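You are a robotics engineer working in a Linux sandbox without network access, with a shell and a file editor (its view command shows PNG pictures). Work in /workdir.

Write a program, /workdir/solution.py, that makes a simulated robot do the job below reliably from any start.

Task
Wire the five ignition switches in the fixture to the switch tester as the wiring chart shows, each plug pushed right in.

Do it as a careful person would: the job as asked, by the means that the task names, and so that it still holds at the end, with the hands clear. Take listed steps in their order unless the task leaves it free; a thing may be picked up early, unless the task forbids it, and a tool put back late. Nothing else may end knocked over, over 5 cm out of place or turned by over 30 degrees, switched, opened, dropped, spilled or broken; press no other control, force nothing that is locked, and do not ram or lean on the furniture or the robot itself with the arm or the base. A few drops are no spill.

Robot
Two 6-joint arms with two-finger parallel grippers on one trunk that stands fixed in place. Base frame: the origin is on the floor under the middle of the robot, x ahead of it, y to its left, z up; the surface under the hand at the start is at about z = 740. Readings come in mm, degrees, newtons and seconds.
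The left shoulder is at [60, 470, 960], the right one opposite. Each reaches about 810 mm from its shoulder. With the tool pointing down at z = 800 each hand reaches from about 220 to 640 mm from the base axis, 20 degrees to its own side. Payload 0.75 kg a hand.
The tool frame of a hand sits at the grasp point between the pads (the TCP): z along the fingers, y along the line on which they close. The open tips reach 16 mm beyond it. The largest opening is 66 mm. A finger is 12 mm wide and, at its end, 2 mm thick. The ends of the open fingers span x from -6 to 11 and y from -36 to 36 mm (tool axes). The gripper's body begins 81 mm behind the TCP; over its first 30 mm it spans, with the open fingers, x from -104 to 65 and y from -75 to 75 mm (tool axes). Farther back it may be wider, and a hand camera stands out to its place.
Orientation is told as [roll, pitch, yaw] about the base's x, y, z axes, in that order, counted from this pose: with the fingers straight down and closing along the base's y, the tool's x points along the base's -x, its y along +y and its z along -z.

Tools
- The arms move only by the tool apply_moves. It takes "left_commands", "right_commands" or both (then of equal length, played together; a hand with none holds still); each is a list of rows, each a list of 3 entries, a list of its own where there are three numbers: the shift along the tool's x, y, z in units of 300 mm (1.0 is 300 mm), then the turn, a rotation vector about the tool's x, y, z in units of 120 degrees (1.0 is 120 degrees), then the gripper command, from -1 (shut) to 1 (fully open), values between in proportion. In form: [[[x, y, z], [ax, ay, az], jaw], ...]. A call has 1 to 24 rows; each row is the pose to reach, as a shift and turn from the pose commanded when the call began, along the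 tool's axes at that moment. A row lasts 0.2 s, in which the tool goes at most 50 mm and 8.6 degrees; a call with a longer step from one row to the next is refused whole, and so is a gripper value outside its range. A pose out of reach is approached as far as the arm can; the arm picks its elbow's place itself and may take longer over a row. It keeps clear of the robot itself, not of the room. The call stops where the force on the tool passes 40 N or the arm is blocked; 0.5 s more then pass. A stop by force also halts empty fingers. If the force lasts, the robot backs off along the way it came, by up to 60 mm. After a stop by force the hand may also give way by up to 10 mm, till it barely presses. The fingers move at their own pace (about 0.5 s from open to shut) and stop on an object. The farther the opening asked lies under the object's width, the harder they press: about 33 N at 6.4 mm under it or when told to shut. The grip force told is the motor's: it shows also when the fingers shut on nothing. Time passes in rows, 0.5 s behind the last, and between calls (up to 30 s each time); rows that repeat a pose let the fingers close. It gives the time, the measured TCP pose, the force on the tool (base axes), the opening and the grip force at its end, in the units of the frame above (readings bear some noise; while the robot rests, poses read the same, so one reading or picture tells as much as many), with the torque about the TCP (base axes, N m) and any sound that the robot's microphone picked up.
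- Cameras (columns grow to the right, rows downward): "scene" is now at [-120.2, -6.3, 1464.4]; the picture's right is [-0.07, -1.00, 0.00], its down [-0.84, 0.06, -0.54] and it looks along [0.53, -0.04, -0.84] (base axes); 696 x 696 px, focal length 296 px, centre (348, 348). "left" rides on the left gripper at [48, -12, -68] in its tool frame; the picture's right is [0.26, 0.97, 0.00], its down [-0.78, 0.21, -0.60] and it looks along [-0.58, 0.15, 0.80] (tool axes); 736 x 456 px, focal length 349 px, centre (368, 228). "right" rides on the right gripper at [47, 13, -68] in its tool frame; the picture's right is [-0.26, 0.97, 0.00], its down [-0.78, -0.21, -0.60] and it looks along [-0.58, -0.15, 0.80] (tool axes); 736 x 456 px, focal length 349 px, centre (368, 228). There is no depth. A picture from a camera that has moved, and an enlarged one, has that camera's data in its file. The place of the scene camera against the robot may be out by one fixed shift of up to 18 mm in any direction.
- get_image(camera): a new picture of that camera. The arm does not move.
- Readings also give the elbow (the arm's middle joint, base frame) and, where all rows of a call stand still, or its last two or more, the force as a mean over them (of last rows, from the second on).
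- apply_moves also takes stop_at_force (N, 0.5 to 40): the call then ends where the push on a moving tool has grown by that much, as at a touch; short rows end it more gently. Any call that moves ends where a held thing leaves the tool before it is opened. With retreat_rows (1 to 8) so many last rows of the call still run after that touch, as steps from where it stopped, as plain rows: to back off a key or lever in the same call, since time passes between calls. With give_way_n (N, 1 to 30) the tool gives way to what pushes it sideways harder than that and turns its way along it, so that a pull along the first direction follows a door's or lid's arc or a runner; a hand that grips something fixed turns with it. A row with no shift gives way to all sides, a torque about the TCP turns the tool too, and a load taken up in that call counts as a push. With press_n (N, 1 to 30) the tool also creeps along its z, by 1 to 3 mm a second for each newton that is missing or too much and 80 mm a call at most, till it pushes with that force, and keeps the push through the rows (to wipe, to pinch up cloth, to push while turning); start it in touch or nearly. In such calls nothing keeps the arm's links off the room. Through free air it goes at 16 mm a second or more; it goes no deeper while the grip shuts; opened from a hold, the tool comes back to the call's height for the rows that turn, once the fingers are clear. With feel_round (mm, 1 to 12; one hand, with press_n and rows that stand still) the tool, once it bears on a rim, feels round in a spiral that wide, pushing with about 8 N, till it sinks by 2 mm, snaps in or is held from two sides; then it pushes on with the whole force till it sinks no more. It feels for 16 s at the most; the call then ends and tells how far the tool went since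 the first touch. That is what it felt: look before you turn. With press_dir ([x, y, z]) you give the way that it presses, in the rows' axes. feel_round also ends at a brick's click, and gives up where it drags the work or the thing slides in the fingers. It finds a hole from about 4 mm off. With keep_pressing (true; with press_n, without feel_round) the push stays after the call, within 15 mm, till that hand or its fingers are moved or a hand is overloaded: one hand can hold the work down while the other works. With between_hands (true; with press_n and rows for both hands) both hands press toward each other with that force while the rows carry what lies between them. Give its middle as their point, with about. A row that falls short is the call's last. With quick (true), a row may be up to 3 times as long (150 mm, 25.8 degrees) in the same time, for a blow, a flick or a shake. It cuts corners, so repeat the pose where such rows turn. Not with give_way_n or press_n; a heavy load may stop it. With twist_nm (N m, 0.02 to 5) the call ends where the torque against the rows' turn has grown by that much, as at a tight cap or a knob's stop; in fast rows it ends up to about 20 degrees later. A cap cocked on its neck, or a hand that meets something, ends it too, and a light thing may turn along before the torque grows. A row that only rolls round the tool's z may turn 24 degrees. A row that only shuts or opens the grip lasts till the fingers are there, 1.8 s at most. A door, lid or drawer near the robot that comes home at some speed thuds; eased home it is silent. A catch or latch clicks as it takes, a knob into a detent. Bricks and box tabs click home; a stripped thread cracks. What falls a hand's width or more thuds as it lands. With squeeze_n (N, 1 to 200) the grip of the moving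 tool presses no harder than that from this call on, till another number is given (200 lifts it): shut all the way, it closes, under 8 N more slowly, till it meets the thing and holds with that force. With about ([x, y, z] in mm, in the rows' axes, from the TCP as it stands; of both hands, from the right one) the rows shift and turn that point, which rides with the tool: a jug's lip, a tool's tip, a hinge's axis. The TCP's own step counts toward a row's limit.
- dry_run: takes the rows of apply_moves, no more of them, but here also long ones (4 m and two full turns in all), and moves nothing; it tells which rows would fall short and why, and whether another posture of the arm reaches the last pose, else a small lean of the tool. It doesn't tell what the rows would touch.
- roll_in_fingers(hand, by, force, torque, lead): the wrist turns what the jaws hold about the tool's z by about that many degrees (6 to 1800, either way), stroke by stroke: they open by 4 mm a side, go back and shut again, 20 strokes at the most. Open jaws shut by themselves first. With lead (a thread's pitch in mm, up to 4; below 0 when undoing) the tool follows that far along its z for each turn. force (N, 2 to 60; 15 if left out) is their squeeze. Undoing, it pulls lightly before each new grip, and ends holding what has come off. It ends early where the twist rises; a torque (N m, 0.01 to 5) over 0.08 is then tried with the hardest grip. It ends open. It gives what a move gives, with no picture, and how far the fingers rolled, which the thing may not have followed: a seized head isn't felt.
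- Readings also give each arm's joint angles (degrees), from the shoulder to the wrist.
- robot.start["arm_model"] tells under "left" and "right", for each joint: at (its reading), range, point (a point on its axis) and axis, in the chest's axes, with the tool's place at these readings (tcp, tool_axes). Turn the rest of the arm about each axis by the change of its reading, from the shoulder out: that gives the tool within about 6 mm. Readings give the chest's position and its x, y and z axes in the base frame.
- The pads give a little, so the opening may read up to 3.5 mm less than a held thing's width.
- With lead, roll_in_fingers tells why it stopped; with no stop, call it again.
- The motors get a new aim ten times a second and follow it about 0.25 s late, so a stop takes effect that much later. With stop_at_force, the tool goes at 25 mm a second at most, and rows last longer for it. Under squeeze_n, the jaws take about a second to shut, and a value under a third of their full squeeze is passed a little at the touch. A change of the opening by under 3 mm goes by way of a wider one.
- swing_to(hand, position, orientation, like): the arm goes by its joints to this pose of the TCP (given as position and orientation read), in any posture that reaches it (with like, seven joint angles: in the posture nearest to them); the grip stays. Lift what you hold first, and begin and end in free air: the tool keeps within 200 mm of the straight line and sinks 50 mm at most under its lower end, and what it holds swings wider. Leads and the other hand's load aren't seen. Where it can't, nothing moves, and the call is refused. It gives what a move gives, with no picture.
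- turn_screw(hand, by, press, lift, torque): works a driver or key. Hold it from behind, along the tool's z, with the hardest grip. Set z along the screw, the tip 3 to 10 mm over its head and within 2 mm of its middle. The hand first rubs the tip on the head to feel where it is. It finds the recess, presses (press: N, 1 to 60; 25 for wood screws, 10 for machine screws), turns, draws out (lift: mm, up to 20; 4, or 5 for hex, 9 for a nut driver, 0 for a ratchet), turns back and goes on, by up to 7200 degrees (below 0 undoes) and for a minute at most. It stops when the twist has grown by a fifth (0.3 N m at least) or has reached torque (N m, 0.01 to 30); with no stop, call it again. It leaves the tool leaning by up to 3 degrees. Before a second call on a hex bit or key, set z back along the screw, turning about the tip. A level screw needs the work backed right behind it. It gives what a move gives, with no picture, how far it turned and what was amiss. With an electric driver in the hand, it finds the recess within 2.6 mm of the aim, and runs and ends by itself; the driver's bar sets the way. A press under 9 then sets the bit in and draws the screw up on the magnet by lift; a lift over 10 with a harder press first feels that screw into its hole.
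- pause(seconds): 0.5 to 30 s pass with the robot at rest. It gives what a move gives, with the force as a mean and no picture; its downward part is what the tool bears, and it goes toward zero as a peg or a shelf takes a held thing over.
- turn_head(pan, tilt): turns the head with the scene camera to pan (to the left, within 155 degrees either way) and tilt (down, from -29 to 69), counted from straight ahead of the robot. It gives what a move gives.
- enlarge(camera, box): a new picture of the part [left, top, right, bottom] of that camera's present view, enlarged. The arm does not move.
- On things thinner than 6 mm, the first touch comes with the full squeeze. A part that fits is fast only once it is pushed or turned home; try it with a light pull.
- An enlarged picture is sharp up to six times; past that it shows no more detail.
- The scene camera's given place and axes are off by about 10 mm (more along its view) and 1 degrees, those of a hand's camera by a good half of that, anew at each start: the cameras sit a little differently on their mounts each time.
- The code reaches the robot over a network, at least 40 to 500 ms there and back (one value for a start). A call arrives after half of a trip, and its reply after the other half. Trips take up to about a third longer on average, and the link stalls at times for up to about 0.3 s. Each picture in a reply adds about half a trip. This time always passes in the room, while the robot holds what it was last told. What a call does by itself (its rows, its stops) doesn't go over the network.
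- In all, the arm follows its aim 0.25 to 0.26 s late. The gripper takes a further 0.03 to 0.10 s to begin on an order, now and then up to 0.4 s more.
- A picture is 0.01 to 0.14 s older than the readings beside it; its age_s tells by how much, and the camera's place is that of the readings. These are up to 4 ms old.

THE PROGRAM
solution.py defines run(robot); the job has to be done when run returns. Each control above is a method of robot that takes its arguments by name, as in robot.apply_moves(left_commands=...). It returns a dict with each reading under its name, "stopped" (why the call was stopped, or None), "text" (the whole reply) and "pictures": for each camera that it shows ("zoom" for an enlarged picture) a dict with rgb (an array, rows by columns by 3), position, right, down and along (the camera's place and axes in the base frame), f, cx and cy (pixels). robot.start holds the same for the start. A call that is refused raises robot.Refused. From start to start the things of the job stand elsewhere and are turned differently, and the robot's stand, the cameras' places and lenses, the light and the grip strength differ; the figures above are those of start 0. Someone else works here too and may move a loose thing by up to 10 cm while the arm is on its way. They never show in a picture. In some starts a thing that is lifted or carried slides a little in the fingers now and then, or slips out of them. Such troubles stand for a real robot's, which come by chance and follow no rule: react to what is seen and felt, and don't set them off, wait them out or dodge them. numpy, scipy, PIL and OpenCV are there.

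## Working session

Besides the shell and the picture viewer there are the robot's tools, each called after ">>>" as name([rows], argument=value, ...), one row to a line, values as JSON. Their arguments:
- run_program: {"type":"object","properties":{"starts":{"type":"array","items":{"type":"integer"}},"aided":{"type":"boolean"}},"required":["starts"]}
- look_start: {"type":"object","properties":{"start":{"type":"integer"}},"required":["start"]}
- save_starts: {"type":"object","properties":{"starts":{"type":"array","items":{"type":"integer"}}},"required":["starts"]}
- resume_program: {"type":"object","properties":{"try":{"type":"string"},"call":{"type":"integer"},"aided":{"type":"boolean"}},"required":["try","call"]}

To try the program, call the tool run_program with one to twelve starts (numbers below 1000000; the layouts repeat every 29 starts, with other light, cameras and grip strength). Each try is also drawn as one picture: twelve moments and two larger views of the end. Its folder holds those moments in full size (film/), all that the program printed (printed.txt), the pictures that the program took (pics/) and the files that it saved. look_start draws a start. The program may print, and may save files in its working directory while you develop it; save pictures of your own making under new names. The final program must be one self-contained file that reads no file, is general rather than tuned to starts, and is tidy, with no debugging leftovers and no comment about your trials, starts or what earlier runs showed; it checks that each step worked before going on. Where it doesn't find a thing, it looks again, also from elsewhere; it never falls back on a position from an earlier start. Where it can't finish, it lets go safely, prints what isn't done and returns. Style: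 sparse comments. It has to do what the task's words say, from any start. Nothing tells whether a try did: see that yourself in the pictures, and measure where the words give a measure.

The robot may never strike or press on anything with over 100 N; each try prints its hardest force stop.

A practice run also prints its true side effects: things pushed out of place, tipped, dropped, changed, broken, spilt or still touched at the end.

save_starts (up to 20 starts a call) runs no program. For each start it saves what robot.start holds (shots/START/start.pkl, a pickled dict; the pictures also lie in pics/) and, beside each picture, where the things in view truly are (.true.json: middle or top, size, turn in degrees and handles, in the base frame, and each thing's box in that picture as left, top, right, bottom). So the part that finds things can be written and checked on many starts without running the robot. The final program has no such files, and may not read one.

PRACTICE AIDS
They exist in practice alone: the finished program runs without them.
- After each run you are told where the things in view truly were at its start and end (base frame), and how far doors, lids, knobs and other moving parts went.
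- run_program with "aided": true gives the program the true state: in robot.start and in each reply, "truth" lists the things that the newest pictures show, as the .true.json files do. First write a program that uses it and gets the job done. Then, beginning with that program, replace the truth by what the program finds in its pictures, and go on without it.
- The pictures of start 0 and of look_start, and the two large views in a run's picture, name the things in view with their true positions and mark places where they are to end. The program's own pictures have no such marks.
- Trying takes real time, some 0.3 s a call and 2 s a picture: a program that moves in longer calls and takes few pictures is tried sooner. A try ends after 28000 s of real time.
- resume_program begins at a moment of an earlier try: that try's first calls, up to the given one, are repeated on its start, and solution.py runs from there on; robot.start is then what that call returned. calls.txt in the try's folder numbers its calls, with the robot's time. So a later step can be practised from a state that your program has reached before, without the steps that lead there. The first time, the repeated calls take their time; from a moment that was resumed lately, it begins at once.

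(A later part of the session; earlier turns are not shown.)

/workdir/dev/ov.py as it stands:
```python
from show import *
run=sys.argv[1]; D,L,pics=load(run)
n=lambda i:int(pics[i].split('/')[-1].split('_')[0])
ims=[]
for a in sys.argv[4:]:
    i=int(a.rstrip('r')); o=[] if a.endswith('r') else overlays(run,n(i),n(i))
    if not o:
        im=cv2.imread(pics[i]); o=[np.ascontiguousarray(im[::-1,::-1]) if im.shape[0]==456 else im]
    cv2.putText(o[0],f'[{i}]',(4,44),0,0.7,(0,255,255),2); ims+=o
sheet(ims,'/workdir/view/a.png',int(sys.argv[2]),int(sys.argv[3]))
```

View /workdir/view/a.png

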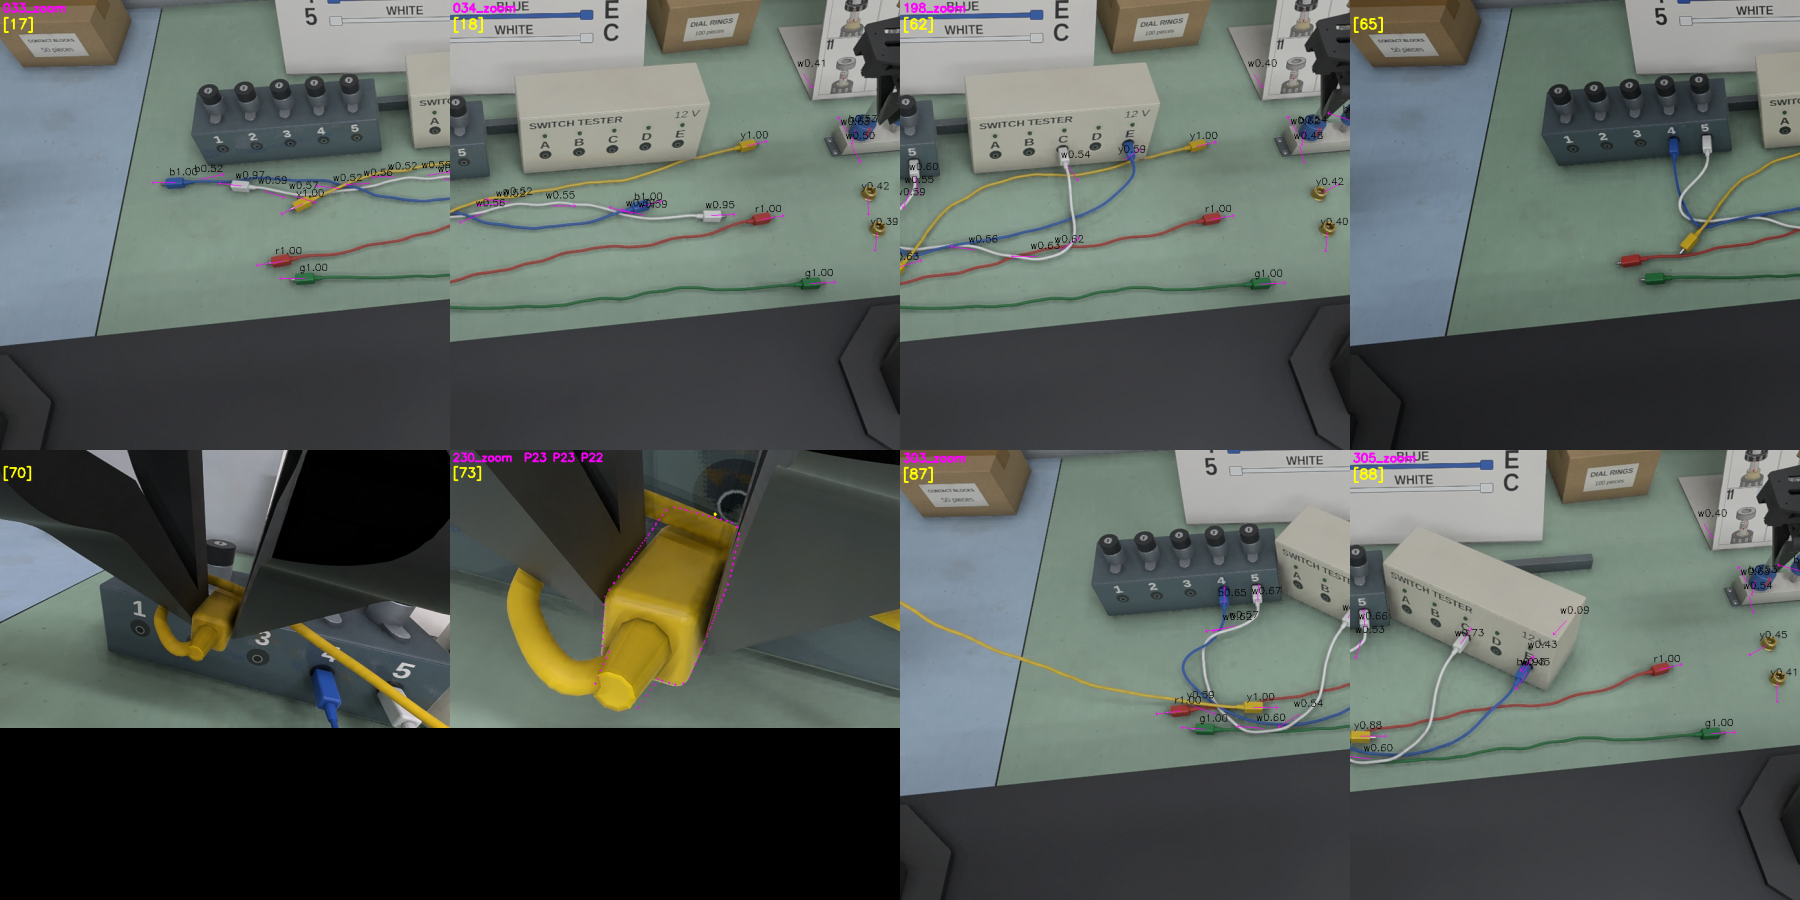

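```bash
cd /workdir
grep -v -E "depth|face|aim|push|sight|more|!!" runs/015_start5/log.txt | cut -c1-120 | head -16;  grep -v -E "depth|face|aim|push|sight|more|!!|dry" runs/015_start28/log.txt | cut -c1-120 | tail -14; cd dev; python ov.py 015_start5 4 450 113 114 20 21 && cp ../view/a.png ../view/b.png && python ov.py 015_start28 4 450 124 126 127 132 && python -c "
import cv2,numpy as np
cv2.imwrite('/workdir/view/a.png',np.vstack([cv2.imread('/workdir/view/b.png'),cv2.imread('/workdir/view/a.png')]))"
```

```text
[18] yellow 1 [ 496.6 -216.   746.4] -92
[19]   lying 0.97 58 [ 1.7 -2.6 -2.5] [-1.   0.2  3.8]
[20]   lying 1.00 67 [-0.3  2.8  2. ] [-0.6  0.7  0.6]
[20]   grasp 5.0 10 0 0 24 err [ 1.8 -1.1 -2. ] [-7.7 -5.7  4.4]
[20]   down 17.8 err [ 0.7 -0.9  0.8] [-7.5 -6.3  4.9]
[21]   held 52 [-0.7 -0.1 -7.4] [-2.8  0.4  0.1] gap 12.0
[21]   put down [ 300.  -210.   747.9] 70
[21] TROUBLE the yellow plug lies badly in the fingers
[25] yellow 1 [ 308.4 -221.6  746.4] -88
[26]   lying 0.97 68 [-6.4  0.   9.8] [-0.4 -1.1  1.5]
[27]   lying 1.00 72 [0.5 2.2 1.6] [ 0.9  0.1 -0. ]
[27]   grasp 0.0 159 0 0 0 err [ 1.8  0.  -1.6] [-0.5  2.   2.1]
[27]   down 14.7 err [ 1.9 -1.1 -2. ] [-3.  -6.7  2.8]
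[28]   held 48 [-5.4  0.1  4.7] [-0.3  2.9 -0.4] gap 11.7
[28]   put down [ 300.  -210.   747.9] 70
[28] TROUBLE the yellow plug lies badly in the fingers
[121]   enter [-8.6  0.2  0.1] [-8.9 -5.2  4.4]
[125]   weak white 0.71 [225.9 195.4 746.4]
[125] white 0 [225.9 195.4 746.4] 84
[126]   lying 0.86 70 [-1.5 -5.5  5.3] [-1.8  2.5  1.6]
[127]   lying 0.89 72 [ 0.5  0.2 -0.4] [3.3 0.9 0.5]
[127]   grasp 4.7 82 6 0 24 err [ 0.1  0.3 -1.1] [ 0.1 -1.3  1.7]
[127]   down 18.2 err [ 0.1 -0.2  1.1] [0.2 0.  8.7]
[127] TROUBLE the white plug is not in the fingers
[131]   weak white 0.61 [ 381.9 -174.4  746.4]
[131] white 0 [ 381.9 -174.4  746.4] -16
[132]   lying 0.62 22 [19.8 -9.   2.5] [-1.1  2.7 -2.5]
[132] TROUBLE the white plug is not where it was
[139] NOTHING
[139] END [('white', 0)]
```

View /workdir/view/a.png

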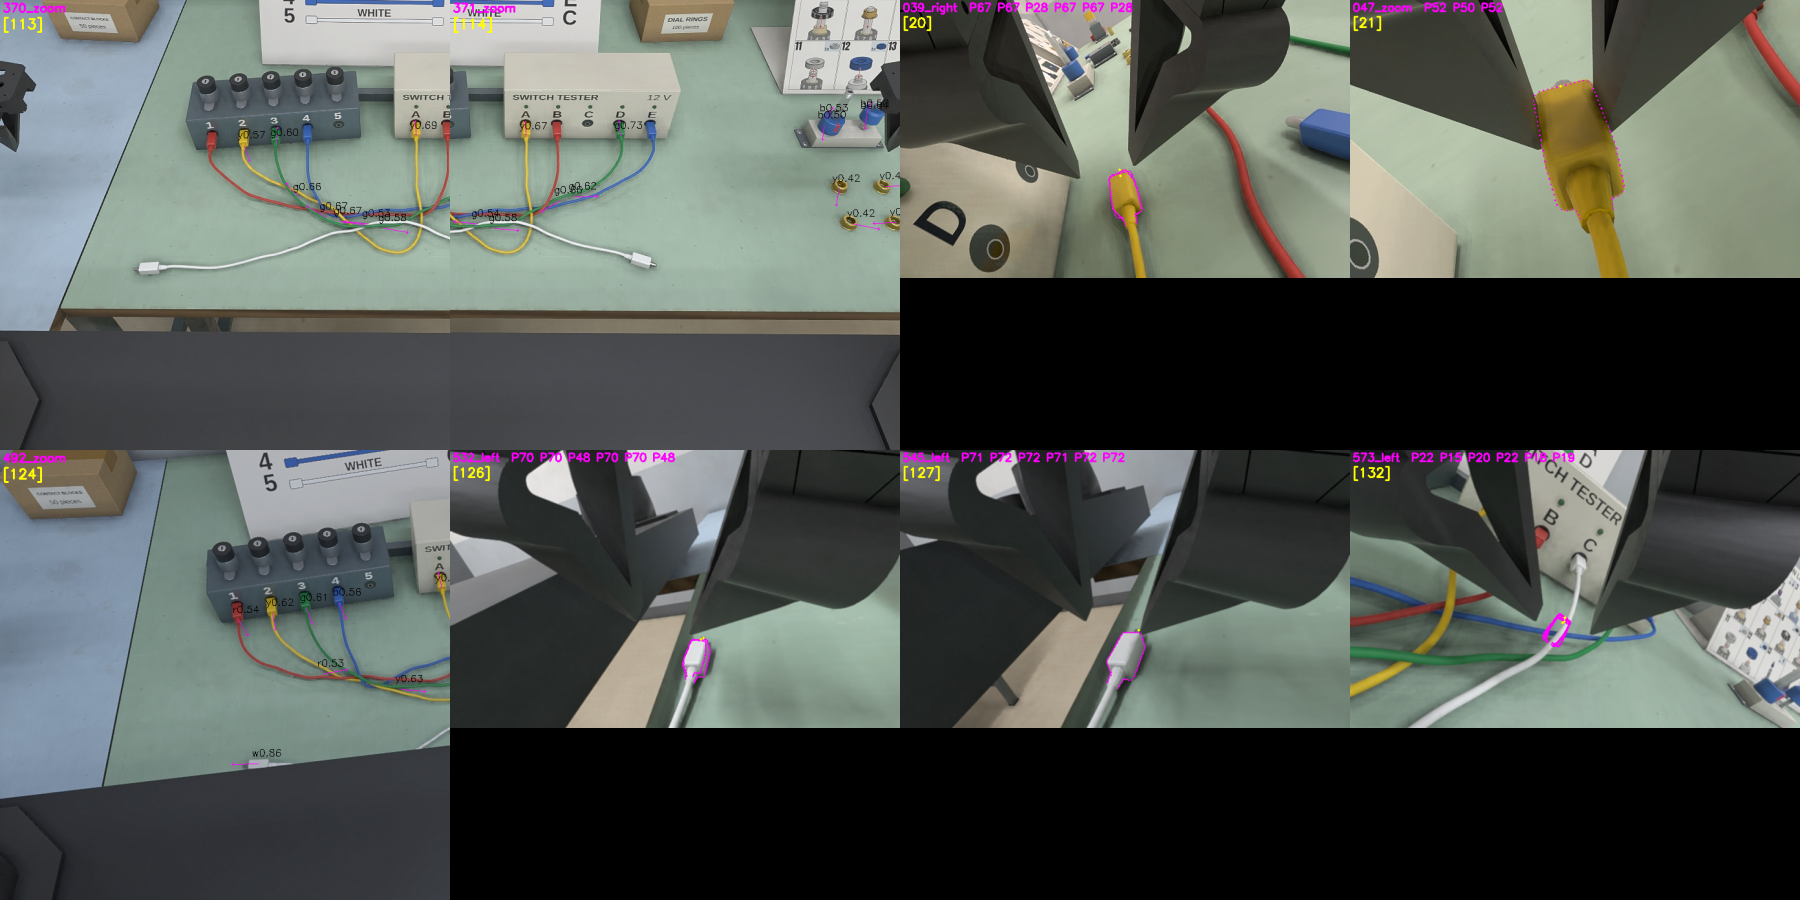

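```bash
cd /workdir && wc dev/parts/*.py && cat dev/parts/a_base.py dev/parts/b_view.py
```

```text
   84   362  2521 dev/parts/a_base.py
  167   973  7869 dev/parts/b_view.py
  120   802  6337 dev/parts/c_plug.py
  230  1588 12800 dev/parts/d_panel.py
  208  1261 10605 dev/parts/e_arm.py
  171  1048  9339 dev/parts/f_survey.py
  167  1208  8679 dev/parts/g_grasp.py
  241  1177 10292 dev/parts/h_job.py
 1388  8419 68442 total
"""Wires the five switches to the tester as the chart shows, one plug at a time."""
import itertools

import cv2
import numpy as np
from numpy.linalg import inv, norm
from scipy import ndimage
from scipy.optimize import least_squares, linear_sum_assignment
from scipy.spatial.transform import Rotation

TABLE = 740.0
X, Y, Z = np.eye(3)
DOWN = np.diag([-1.0, 1.0, -1.0])

# Plug frame: origin in the middle of the body, x toward the pin, z up.
BODY = np.array([13.0, 6.4, 6.4])
ROUNDING = 2.0
PIN_TIP = 23.0
LYING = TABLE + BODY[2]

# Panel frame: origin at the middle socket, x into the box, y to the left, z up.
SOCKET_Z = 780.0
SOCKETS = np.array([[0.0, y, 0.0] for y in (100, 50, 0, -50, -100)])
RING, DISC, DISC_OFFSET = 3.6, 8.97, np.array([0.26, 0.0, 1.9])

# log(red/green) and log(blue/green), relative to the bench top.
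COLOURS = {"red": (1.15, 0.03), "yellow": (0.33, -1.3), "green": (-0.7, -0.42),
           "blue": (-0.35, 0.7), "white": (0.13, 0.11)}


class Trouble(Exception):
    """A step did not work out and has to be tried afresh."""


# ---------------------------------------------------------------- geometry

def turn(degrees):
    return cv2.Rodrigues(np.radians(np.array(degrees, float)))[0]


def angles(rotation):
    return Rotation.from_matrix(rotation).as_rotvec(degrees=True)


def pose(point=(0, 0, 0), rotation=np.eye(3)):
    result = np.eye(4)
    result[:3, :3], result[:3, 3] = rotation, point
    return result


def place(frame, points):
    return np.asarray(points, float) @ frame[:3, :3].T + frame[:3, 3]


def shifted(frame, shift):
    return pose(shift) @ frame


def heading(frame):
    return np.degrees(np.arctan2(frame[1, 0], frame[0, 0]))


def unit(vectors):
    return vectors / np.maximum(norm(vectors, axis=-1, keepdims=True), 1e-9)


def ramp(value, low, high):
    return np.clip((value - low) / (high - low), 0, 1)


def grid(*axes):
    return np.stack(np.meshgrid(*axes, indexing="ij"), -1).reshape(-1, len(axes)).astype(float)


def in_fingers(points, gap, slack):
    """Tells which points of the tool frame lie in a finger: its tapered end or its round base."""
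    x, up = points[..., 0], 16 - points[..., 2]
    side = np.abs(points[..., 1]) - gap / 2
    end = ((up > -slack) & (side < 2.5 + 0.43 * np.clip(up, 0, 48) + slack)
           & (x > -1.4 - 0.36 * up - slack) & (x < 8.3 + 0.2 * up + slack))
    base = (np.hypot(x - 17, np.minimum(up - 62, 0)) < 8 + slack) & (side < 24 + slack)
    return (end | base) & (side > 0.1 * np.clip(up, 0, 50))


# ---------------------------------------------------------------- pictures

def camera_pose(picture):
    axes = np.array([picture[key] for key in ("right", "down", "along")]).T
    return pose(picture["position"], Rotation.from_matrix(axes).as_matrix())


def log_chroma(rgb):
    logs = np.log(cv2.GaussianBlur(rgb, (0, 0), 0.8) + 4)
    return logs[..., [0, 2]] - logs[..., [1]]


def bench_tint(picture):
    """The commonest greenish colour in a picture, which serves as white balance."""
    rgb = picture["rgb"].astype(np.float32)
    chroma = log_chroma(rgb)[rgb[..., 1] > 70]
    counts = np.histogram2d(*chroma.T, bins=60, range=[[-0.3, 0.0]] * 2)[0]
    peak = ndimage.gaussian_filter(counts, 3, mode="constant").argmax()
    return np.array(np.unravel_index(peak, counts.shape)) / 200 - 0.2975


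class View:
    """A picture with its camera's pose: in the room, or in the tool frame for a hand camera."""

    def __init__(self, picture, camera, tint, gap=None):
        self.rgb = picture["rgb"].astype(np.float32)
        self.grey = self.rgb.mean(2)
        self.f, self.centre = picture["f"], np.array([picture["cx"], picture["cy"]])
        self.camera, self.tint, self.gap = camera, tint, gap
        self.held = None
        self.maps = {}

    @property
    def eye(self):
        return self.camera[:3, 3]

    def project(self, points):
        local = (np.asarray(points, float) - self.eye) @ self.camera[:3, :3]
        return self.centre + self.f * local[..., :2] / np.maximum(local[..., 2:], 1.0)

    def on_level(self, pixels, height):
        flat = (np.asarray(pixels, float) - self.centre) / self.f
        rays = np.concatenate([flat, np.ones_like(flat[..., :1])], -1) @ self.camera[:3, :3].T
        return self.eye + rays * (height - self.eye[2]) / rays[..., 2:]

    def scale(self, point):
        """Pixels per mm at a point."""
        return self.f / max((point - self.eye) @ self.camera[:3, 2], 1.0)

    def sees(self, points, slack=1.0):
        pixels = self.project(points)
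        seen = np.all((pixels > 3) & (pixels < np.array(self.grey.shape[::-1]) - 3), -1)
        if self.gap is not None:
            rays = points - self.eye
            reach = np.minimum(norm(rays, axis=-1, keepdims=True) - 1.5, 125)
            rays = unit(rays) * reach
            for part in np.linspace(0.15, 1, 44):
                seen &= ~in_fingers(self.eye + rays * part, self.gap, slack)
                if self.held is not None and part > 0.4:
                    seen &= ~in_plug(place(inv(self.held), self.eye + rays * part), slack)
        return seen

    def likeness(self, colour):
        """For each pixel, from 0 to 1, how much it looks like a lead of that colour."""
        if colour not in self.maps:
            chroma = log_chroma(self.rgb) - self.tint.astype(np.float32)
            wanted = np.array(COLOURS[colour], np.float32)
            if colour == "white":
                like = ramp(norm(chroma - wanted, axis=2), 0.12, 0.05) * ramp(self.grey, 50, 75)
            else:
                along = chroma @ unit(wanted)
                across = np.abs(chroma @ unit(wanted[::-1] * np.float32([1, -1])))
                like = (ramp(along / norm(wanted), 0.3, 0.55) * ramp(across - 0.3 * along, 0.1, 0)
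                        * ramp(self.rgb.max(2), 15, 30))
            self.maps[colour] = like.astype(np.float32)
        return self.maps[colour]

    def clutter(self, colour):
        """The same for the coloured leads other than that one."""
        return np.max([self.likeness(other) for other in COLOURS if other not in (colour, "white")], 0)


def sample(image, pixels, order=1):
    where = [pixels[..., 1] - 0.5, pixels[..., 0] - 0.5]
    return ndimage.map_coordinates(image, where, order=order, mode="nearest")


def peaks(response, offsets):
    """The place and the height of each row's peak; a peak at a row's end has no height."""
    rows = np.arange(len(response))
    best = response.argmax(1)
    inner = np.clip(best, 1, response.shape[1] - 2)
    a, b, c = (response[rows, inner + k] for k in (-1, 0, 1))
    fraction = np.clip(0.5 * (a - c) / np.minimum(a - 2 * b + c, -1e-9), -0.5, 0.5)
    return offsets[inner] + fraction * (offsets[1] - offsets[0]), np.where(best == inner, b, 0.0)


def fit_edges(view, start, prior, spread, measure, widths, pivot=np.zeros(3)):
    """Moves a model till its edges lie on those of the picture.

    measure(pose, width) gives model points, the edge pixels found for them, their normals and
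    their tolerances in pixels. Returns the pose and which of the last points agree with it.
    """
    def posed(x):
        return prior @ pose(pivot + x[:3], turn(x[3:])) @ pose(-pivot)

    offset = pose(-pivot) @ inv(prior) @ start @ pose(pivot)
    x = np.r_[offset[:3, 3], angles(offset[:3, :3])]
    stiffness = 1 / np.square(np.asarray(spread, float))
    for width in widths:
        points, pixels, normals, tolerance = measure(posed(x), width)

        def misfit(x):
            return ((view.project(place(posed(x), points)) - pixels) * normals).sum(1) / tolerance

        for _ in range(6):
            error = misfit(x)
            slope = np.array([(misfit(x + step) - error) / 0.01 for step in np.eye(6) * 0.01]).T
            weighted = slope.T / (1 + (error / max(1.0, 2.5 * width)) ** 2)
            x = x - np.linalg.solve(weighted @ slope + np.diag(stiffness), weighted @ error + stiffness * x)
    return posed(x), points[np.abs(misfit(x)) < 2]


def image_normals(view, points, along, outward):
    """Unit normals, in the picture, of edges that run along given ways through given points."""
    pixels = view.project(points)
    normals = unit(view.project(points + 0.01 * along) - pixels)[:, ::-1] * [1, -1]
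    side = ((view.project(points + 0.01 * outward) - pixels) * normals).sum(1)
    return pixels, normals * np.sign(side)[:, None]


def find_fingers(view, gap):
    """Where the open fingers seem to be in the tool frame, or None."""
    points, along, outward = [], [], []
    for side in (-1, 1):
        front, back = np.array([[-1.38, side * (gap / 2 - 0.1), 15.85], [8.34, side * (gap / 2 - 0.1), 15.85]])
        for start, run in ((front, [-10.8, side * 3.0, -30]), (front, back - front),
                           (back + side * 2.47 * Y, [3.6, side * 7.74, -18])):
            for part in np.linspace(0.12, 0.88, 12):
                points.append(start + part * np.array(run))
                along.append(run)
                outward.append(points[-1] - [3, side * (gap / 2 + 1.5), 6])
    points, along, outward = map(np.array, (points, along, outward))
    bright = cv2.GaussianBlur(view.rgb.max(2), (0, 0), 0.6) + 30

    steps = np.arange(-14, 14.1)
    shifts = grid(steps, steps, steps[::2]) @ view.camera[:3, :3].T
    normals = 3 * image_normals(view, points, along, outward)[1]
    pixels = view.project(points + shifts[:, None])
    soft = np.log(cv2.GaussianBlur(bright, (0, 0), 1.5))
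    contrast = np.minimum(sample(soft, pixels + normals, 0) - sample(soft, pixels - normals, 0), 0.6)

    def measure(frame, width):
        pixels, normals = image_normals(view, place(frame, points), along, outward)
        offsets = np.linspace(-1, 1, 49) * (width * 4 + 2)
        profile = sample(bright, pixels[:, None] + offsets[:, None] * normals[:, None])
        step = offsets[1] - offsets[0]
        found, height = peaks(ndimage.gaussian_filter1d(profile, 0.8 / step, order=1, mode="nearest"), offsets)
        good = height / step > 4
        return points[good], (pixels + found[:, None] * normals)[good], normals[good], 0.4

    frame, agree = fit_edges(view, pose(shifts[contrast.mean(1).argmax()]), np.eye(4), [5] * 3 + [0.3] * 3,
                             measure, (2, 1, 0.4), view.eye)
    both = min((agree[:, 1] > 0).sum(), (agree[:, 1] < 0).sum())
    return frame if both >= 24 else None
```

```bash
cd /workdir && cat dev/parts/c_plug.py dev/parts/d_panel.py
```

```text
# ---------------------------------------------------------------- plugs

CELL = 1.5
CELLS = grid(np.arange(170, 680, CELL), np.arange(-660, 660, CELL), [LYING]).reshape(340, 880, 3)
CORNERS = grid((-1, 1), (-1, 1), (-1, 1)) * (BODY - ROUNDING)


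def sleeve_radius(x):
    return np.interp(x, (-23.01, -23, -13), (2.35, 2.65, 3.9))


def in_plug(points, slack):
    x, radial = points[..., 0], norm(points[..., 1:], axis=-1)
    body = norm((np.abs(points) - BODY + ROUNDING).clip(0), axis=-1) < ROUNDING + slack
    return (body | ((x < 0) & (x > -45) & (radial < sleeve_radius(x) + slack))
            | ((x > 0) & (x < PIN_TIP + slack) & (radial < 2.9 + slack)))


def spread_out(count):
    return (np.arange(round(count)) + 0.5) / max(round(count), 1)


def plug_outline(eye, spacing):
    """Points, tangents and outward normals of a plug's coloured outline, seen from eye (plug frame)."""
    ahead = unit(-eye)
    right = unit(np.cross(ahead, [0.3, 0.9, 0.1]))
    rays = CORNERS - eye
    flat = np.c_[rays @ right, rays @ np.cross(ahead, right)] / (rays @ ahead)[:, None]
    hull = cv2.convexHull(flat.astype(np.float32) * 1000, returnPoints=False).ravel()
    starts, ends = CORNERS[hull], CORNERS[np.roll(hull, 1)]
    normals = unit(np.cross(starts - eye, ends - eye))
    normals *= np.sign((normals * starts).sum(1, keepdims=True))
    points, along, outward = [], [], []
    for a, b, normal, following in zip(starts, ends, normals, np.roll(normals, 1, 0)):
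        for part in spread_out(norm(np.cross(b - a, ahead)) / spacing):
            points.append(a + part * (b - a) + ROUNDING * normal)
            along.append(unit(b - a))
            outward.append(normal)
        for part in spread_out(ROUNDING * norm(following - normal) / spacing):
            outward.append(unit(normal + part * (following - normal)))
            points.append(b + ROUNDING * outward[-1])
            along.append(np.cross(outward[-1], ahead))
    for side in (-1, 1):
        normal = side * unit(np.cross(X, eye))
        for x in np.arange(-21.5, -13.5, spacing):
            points.append(x * X + sleeve_radius(x) * normal)
            along.append(unit(X + 0.125 * normal))
            outward.append(normal)
    points, along, outward = map(np.array, (points, along, outward))
    beside = points + 1.0 * outward
    rays = beside[:, None] + np.arange(-30, 30.0)[:, None] * unit(beside - eye)[:, None]
    rays[..., 0] = np.where(rays[..., 0] > BODY[0] + 1, 99, rays[..., 0])
    free = ~in_plug(rays, 0.0).any(1)
    return points[free], along[free], outward[free]


def search_plug(view, colour, frames, shifts):
    """The best of the given poses and shifts for a plug of that colour, and its score."""
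    like = view.likeness(colour)
    covered = np.maximum(like, 0.5 * view.clutter(colour))
    best = (-1.0, frames[0])
    for frame in frames:
        edge, _, outward = plug_outline(place(inv(frame), view.eye), 2.0)
        tail = grid(np.arange(-29, -13, 3), [0], [0])
        inside = place(frame, np.r_[edge - 1.8 * outward, grid((-8, 0, 8), (-3, 3), [0]), tail, tail])
        outside = place(frame, np.r_[edge + 2.0 * outward])
        if view.gap is not None and len(shifts) < 400:
            inside, outside = (p[view.sees(p)] for p in (inside, outside))
        if min(len(inside), len(outside)) < 8:
            continue
        score = (sample(covered, view.project(inside + shifts[:, None]), 0).mean(1)
                 - sample(like, view.project(outside + shifts[:, None]), 0).mean(1))
        if score.max() > best[0]:
            best = (score.max(), shifted(frame, shifts[score.argmax()]))
    return best


def fit_plug(view, colour, start, prior, spread, widths=(2.0, 1.2, 0.7, 0.4), pivot=np.zeros(3)):
    """The plug's pose from its outline, and how many mm of that outline were found."""
    like, clutter = view.likeness(colour), view.clutter(colour)
    logs = np.log(view.rgb + 25)
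    scale = view.scale(start[:3, 3])
    spacing = 0.5

    def measure(frame, width):
        points, along, outward = plug_outline(place(inv(frame), view.eye), spacing)
        seen = view.sees(place(frame, points), 0.8)
        points, along, outward = points[seen], along[seen], outward[seen]
        pixels, normals = image_normals(view, place(frame, points), along @ frame[:3, :3].T, outward @ frame[:3, :3].T)
        offsets = np.arange(-(width * scale + 3), width * scale + 3, 0.5)
        ways = normals[:, None]
        line = pixels[:, None] + offsets[:, None] * ways
        change = norm([ndimage.gaussian_filter1d(sample(logs[..., k], line), 2, order=1, mode="nearest")
                       for k in range(3)], axis=0)
        # The sides mirror their surroundings, so the colour may begin some way inside their lower edges.
        near = max(2, 0.5 * scale)
        far = np.where((np.abs(along[:, 0]) > 0.999) & (points[:, 2] < 0), max(2, 2.5 * scale), near)
        inside = np.maximum(sample(like, line - near * ways), sample(like, line - far[:, None, None] * ways))
        inside *= 1 - sample(clutter, line - near * ways)
        outside = sample(like, line + max(2.5, 0.6 * scale) * ways)
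        found, height = peaks(change * inside * (1 - 0.8 * outside), offsets)
        good = height > 0.008
        return points[good], (pixels + found[:, None] * normals)[good], normals[good], max(0.12 * scale, 0.4)

    frame, agree = fit_edges(view, start, prior, spread, measure, widths, pivot)
    return frame, len(agree) * spacing


def plugs_on_bench(view, colour, like):
    """All that looks like a lying plug in a view of the room, as (score, pose). The map is over CELLS."""
    thick = ndimage.gaussian_filter(like, 3.5)
    blobs = (thick == ndimage.maximum_filter(thick, 11)) & (thick > 0.4) & (ndimage.uniform_filter(like, 31) < 0.6)
    shifts = grid(np.arange(-9, 9.1, 1.5), np.arange(-9, 9.1, 1.5), [0])
    found = []
    for centre in CELLS[blobs][np.argsort(-thick[blobs])[:10]]:
        score, frame = search_plug(view, colour, [pose(centre, turn(a * Z)) for a in range(0, 360, 20)], shifts)
        frames = [frame @ pose(rotation=turn(a * Z) @ turn(roll * X)) for a in range(-12, 13, 4) for roll in (0, 45)]
        score, frame = search_plug(view, colour, frames, shifts / 4)
        found.append((score, pose(frame[:3, 3], turn(heading(frame) * Z))))
    return found
# ---------------------------------------------------------------- panels and chart

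def face_points(left, top, width, height, per_mm):
    """A grid over a panel's face, as seen from the front."""
    rows, columns = np.mgrid[:int(height * per_mm), :int(width * per_mm)] / per_mm
    return np.dstack([np.full_like(rows, DISC_OFFSET[0]), left - columns, top - rows])


def detail(image):
    logs = np.log(image + 20)
    return np.tanh(6 * (cv2.GaussianBlur(logs, (0, 0), 0.8) - cv2.GaussianBlur(logs, (0, 0), 2.5)))


def find_rings(view):
    """Pixels of the thin light rings on dark ground in a view of the room."""
    points = face_points(200, 130, 400, 260, 2) + view.on_level(np.array(view.grey.shape[::-1]) / 2, SOCKET_Z)
    pixels = view.project(points)
    face = np.log(sample(cv2.GaussianBlur(view.grey, (0, 0), 0.5), pixels) + 30)

    def at(radius, angle):
        shift = np.float32([[1, 0, 2 * radius * np.cos(angle)], [0, 1, 2 * radius * np.sin(angle)]])
        return cv2.warpAffine(face, shift, face.shape[::-1], borderMode=cv2.BORDER_REPLICATE)

    ridges, grounds = [], []
    for angle in np.radians(np.arange(0, 360, 30)):
        grounds.append(np.maximum(at(RING - 1.9, angle), at(RING + 1.9, angle)))
        ridges.append(np.max([at(RING + slack, angle) for slack in (-0.4, 0, 0.4)], 0) - grounds[-1])
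    score = np.sort(ridges, 0)[1:7].mean(0)
    hits = (score == ndimage.maximum_filter(score, 21)) & (score > 0.15) & (np.ptp(grounds, axis=0) < 0.45)
    return pixels[hits & view.sees(points)]


def socket_rows(spots):
    """The pose and the length of each row of five evenly spaced spots that faces the robot."""
    rows = []
    for a, b in itertools.permutations(spots, 2):
        if 185 < norm(a - b) < 220 and a[1] - b[1] > 160:
            misses = [norm(spots - (a + (b - a) * k / 4), axis=1).min() for k in (1, 2, 3)]
            frame = pose((a + b) / 2, turn(np.degrees(np.arctan2(b[0] - a[0], a[1] - b[1])) * Z))
            if sorted(misses)[1] < 4 and all(norm(frame[:3, 3] - row[:3, 3]) > 100 for row, _ in rows):
                rows.append((frame, norm(a - b)))
    return rows


class Panel:
    """The front of the fixture or the tester: five sockets, each under its label."""

    def __init__(self, frame):
        self.origin, self.moved = frame, np.eye(4)
        self.taken = {}  # for each socket with a plug in it, how far that plug is short of home
        around = np.radians(np.arange(0, 360, 10))
        self.spokes = np.c_[0 * around, np.cos(around), np.sin(around)]
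        self.label_edges = np.zeros((0, 3)), np.zeros((0, 3))
        self.labels = self.template = self.light = None

    @property
    def frame(self):
        return self.origin @ self.moved

    def seat(self, index, short=0.0, aside=0.0, up=0.0):
        """The pose of a plug that is right in a socket, or that far off it."""
        return self.frame @ pose(SOCKETS[index] + [0.5 - BODY[0] - short, aside, up])

    def learn(self, view, frame):
        """Takes the look of the face and the outlines of its labels from a clear view."""
        face = sample(view.grey, view.project(place(frame, face_points(125, 32, 250, 44, 3))))
        self.template = detail(ndimage.uniform_filter(face, 3)[::3, ::3])
        self.labels, edges, normals = [], [], []
        for socket in SOCKETS:
            points = face_points(11, 32, 22, 19.5, 5) + socket
            patch = ndimage.gaussian_filter(sample(view.grey, view.project(place(frame, points))), 1.0)
            low, high = np.percentile(patch, (4, 96))
            self.light = np.median(patch) > (low + high) / 2
            ink = (patch > (low + high) / 2) != self.light
            self.labels.append(ink)
            down, right = np.gradient(patch)
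            slope = np.hypot(down, right) + 1e-6
            rim = ink & ~ndimage.binary_erosion(ink) & view.sees(place(frame, points), 3.0)
            brighter = np.dstack([0 * slope, -right / slope, -down / slope])
            exact = points + brighter * (((low + high) / 2 - patch) / slope / 5).clip(-0.3, 0.3)[..., None]
            edges.append(exact[rim][::4])
            normals.append(brighter[rim][::4])
        self.label_edges = np.concatenate(edges), np.concatenate(normals)

    def search(self, view, frame, reach):
        """Slides the learnt face over the picture, by up to reach; returns the pose that matches best."""
        points = face_points(125 + reach, 32 + reach, 250 + 2 * reach, 44 + 2 * reach, 1)
        template = self.template.copy()
        for index in self.taken:
            template[20:, 12 + 50 * index:38 + 50 * index] = 0
        coarse = place(frame, points[::2, ::2])
        seen = view.sees(coarse, 2.0)
        if not seen.any():
            return frame
        clear = np.zeros(view.grey.shape, np.float32)
        columns, rows = view.project(coarse[seen]).astype(int).T
        clear[rows, columns] = 1
        size = int(3 * view.scale(coarse[seen].mean(0))) + 2
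        clear = cv2.erode(cv2.dilate(clear, np.ones((size, size))), np.ones((2 * size, 2 * size)))
        centre = np.average(place(inv(frame), coarse[seen]), 0, norm(coarse[seen] - view.eye, axis=1) ** -2) * Y
        away = place(frame, centre) - view.eye
        grey = cv2.GaussianBlur(view.grey, (0, 0), 0.3 * size / 3)
        depths, rolls, yaws = (np.arange(-count, count + 1) * step for count, step in (
            (int(min(reach / norm(away), 0.3) / 0.03), 0.03), (reach // 18, 2.5), (reach // 40, 6)))
        best = (-np.inf, frame)
        for depth, roll, yaw in itertools.product(depths, rolls, yaws):
            trial = shifted(frame, away * depth) @ pose(centre, turn([roll, 0, yaw])) @ pose(-centre)
            pixels = (view.project(place(trial, points)) - 0.5).astype(np.float32)
            face = cv2.remap(grey, pixels, None, cv2.INTER_LINEAR, borderMode=cv2.BORDER_REPLICATE)
            match = cv2.matchTemplate(detail(face) * cv2.remap(clear, pixels, None, 0), template, cv2.TM_CCORR)
            _, score, _, (column, row) = cv2.minMaxLoc(match)
            if score > best[0]:
                best = (score, trial @ pose([0, reach - column, reach - row]))
        return best[1]

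    def model(self, labels=True):
        """Points on the free sockets' rings and discs and on the labels, their normals, and which are rings."""
        free = [socket for index, socket in enumerate(SOCKETS) if index not in self.taken]
        rings = [socket + RING * self.spokes for socket in free]
        discs = [socket + DISC_OFFSET + DISC * self.spokes for socket in free]
        edges, normals = self.label_edges if labels else (np.zeros((0, 3)), np.zeros((0, 3)))
        points = np.concatenate(rings + discs + [edges])
        outward = np.concatenate([self.spokes] * (2 * len(free)) + [normals])
        return points, outward, np.arange(len(points)) < len(free) * len(self.spokes)

    def in_sight(self, view, frame):
        return view.sees(place(frame, self.model()[0]), 1.5).sum()

    def fit(self, view, start, prior, spread, pivot=np.zeros(3), labels=True):
        """The face's pose from rings, discs and labels, and the model points that were found."""
        model, outward, is_ring = self.model(labels)

        def measure(frame, width):
            points, ways = place(frame, model), outward @ frame[:3, :3].T
            pixels, normals = image_normals(view, points, np.cross(frame[:3, 0], ways), ways)
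            scale = view.f / norm(points - view.eye, axis=1).mean()
            offsets = np.arange(-(width * scale + 3), width * scale + 3, 0.4)
            profile = sample(view.grey, pixels[:, None] + offsets[:, None] * normals[:, None])
            blur = max(0.8, 0.2 * scale) / 0.4
            step = ndimage.gaussian_filter1d(profile, blur, order=1, mode="nearest") * blur
            ridge = -ndimage.gaussian_filter1d(profile, blur, order=2, mode="nearest", truncate=6) * blur ** 2
            found, height = peaks(np.where(is_ring[:, None], ridge, step), offsets)
            good = (height > 2.0) & view.sees(points, 1.5)
            return model[good], (pixels + found[:, None] * normals)[good], normals[good], max(0.15 * scale, 0.35)

        return fit_edges(view, start, prior, spread, measure, (2.0, 1.2, 0.6, 0.35), pivot)

    def follow(self, view):
        """Finds the face in a view of the room, in case the box has been pushed."""
        spread = [10, 10, 0.01, 0.01, 0.01, 2]
        frame, agree = self.fit(view, self.frame, self.frame, spread)
        enough = 0.7 * len(self.label_edges[0])
        if len(agree) < enough:
            frame, agree = self.fit(view, self.search(view, self.frame, 39), self.frame, spread)
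        note('  face', len(agree), len(self.label_edges[0]), (inv(self.origin) @ frame)[:3, 3], round(heading(inv(self.origin) @ frame), 1))
        if len(agree) >= enough:
            self.moved = inv(self.origin) @ frame

    def plug_depth(self, view, index, colour):
        """How far a plug of that colour is short of home in a socket; None if it isn't in it."""
        seat = self.seat(index)
        frames = [seat @ pose(rotation=turn(roll * X)) for roll in range(-45, 45, 15)]
        score, start = search_plug(view, colour, frames, np.arange(-9, 1.1)[:, None] * seat[:3, 0])
        if score < 0.55:
            return None
        pin = 17 * X
        fits = [fit_plug(view, colour, start, start, [3, 0.2, 0.1, 10, 3, 3], (1.0, 0.6, 0.4), pin)
                for start in [start @ pose(rotation=turn(roll * X)) for roll in (0, -30, 30)]]
        seen, found = max(fits, key=lambda fit: fit[1])
        note(f'  depth {colour} {score:.2f} {found:.0f}', place(inv(seat) @ seen, pin) - pin, Rotation.from_matrix(seat[:3, :3].T @ seen[:3, :3]).as_euler('xyz', degrees=True))
        return (pin - place(inv(seat) @ seen, pin))[0] if found > 25 else None


def glyph_shape(ink):
    rows, columns = np.nonzero(ink)
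    ink = ink[rows.min():rows.max() + 1, columns.min():columns.max() + 1].astype(np.float32)
    shape = cv2.GaussianBlur(cv2.resize(ink, (20, 24), interpolation=cv2.INTER_AREA), (0, 0), 1.0).ravel()
    return unit(shape - shape.mean())


def read_chart(view, fixture, tester):
    """For each colour, its socket on the fixture and on the tester; None if the chart can't be read."""
    bars = {}
    for colour in COLOURS:
        if colour == "white":
            continue
        parts, count = ndimage.label(ndimage.binary_closing(view.likeness(colour) > 0.5, iterations=2))
        for box, index in zip(ndimage.find_objects(parts), range(1, count + 1)):
            pixels = np.argwhere(parts[box] == index)[:, ::-1] + [box[1].start, box[0].start]
            length = np.ptp(pixels[:, 0])
            if length < 100 or not 0.02 < len(pixels) / length ** 2 < 0.1:
                continue
            line = np.polyfit(*pixels.T, 1)
            ends = np.array([[x, np.polyval(line, x)] for x in (pixels[:, 0].min(), pixels[:, 0].max())])
            if view.on_level(ends.mean(0), TABLE)[0] > tester.frame[0, 3] + 90:
                bars[colour] = ends
    if len(bars) < 4:
        return None

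    # Straighten the chart: the bars become 200 px long and their rows 32 px apart.
    order = sorted(bars, key=lambda colour: bars[colour][0, 1])
    ends = np.array([bars[colour] for colour in order])
    gaps = np.diff(ends[:, :, 1].mean(1))
    rows = np.r_[0, np.cumsum(np.round(gaps / gaps.min()))].astype(int).tolist()
    goal = np.array([[[60, 64 + 32 * row], [260, 64 + 32 * row]] for row in rows], float)
    warp = cv2.findHomography(ends.reshape(-1, 2), goal.reshape(-1, 2) * 2)[0]
    chart = cv2.warpPerspective(view.grey, warp, (640, 480), borderMode=cv2.BORDER_REPLICATE)
    ink = chart < 0.6 * ndimage.maximum_filter(ndimage.uniform_filter(chart, 5), 41)
    parts, count = ndimage.label(ink)
    glyphs = [{}, {}]
    for box, index in zip(ndimage.find_objects(parts), range(1, count + 1)):
        height, width = (side.stop - side.start for side in box)
        y, x = ((side.stop + side.start) / 4 for side in box)
        if 36 < height < 64 and 12 < width < 70 and (12 < x < 55 or 265 < x < 308):
            glyphs[int(x > 160)][int(round((y - 60) / 32))] = glyph_shape(parts[box] == index)
    lines = sorted(glyphs[0].keys() & glyphs[1].keys())
    spare = [row for row in lines if row not in rows]
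    if len(lines) != 5 or len(spare) != 1:
        return None

    sockets = []
    for column, panel in zip(glyphs, (fixture, tester)):
        match = np.array([[column[row] @ glyph_shape(label) for label in panel.labels] for row in rows + spare])
        chosen = linear_sum_assignment(-match)[1]
        if match[range(5), chosen].min() < 0.5:
            return None
        sockets.append(chosen.tolist())
    return dict(zip(order + ["white"], zip(*sockets)))
```

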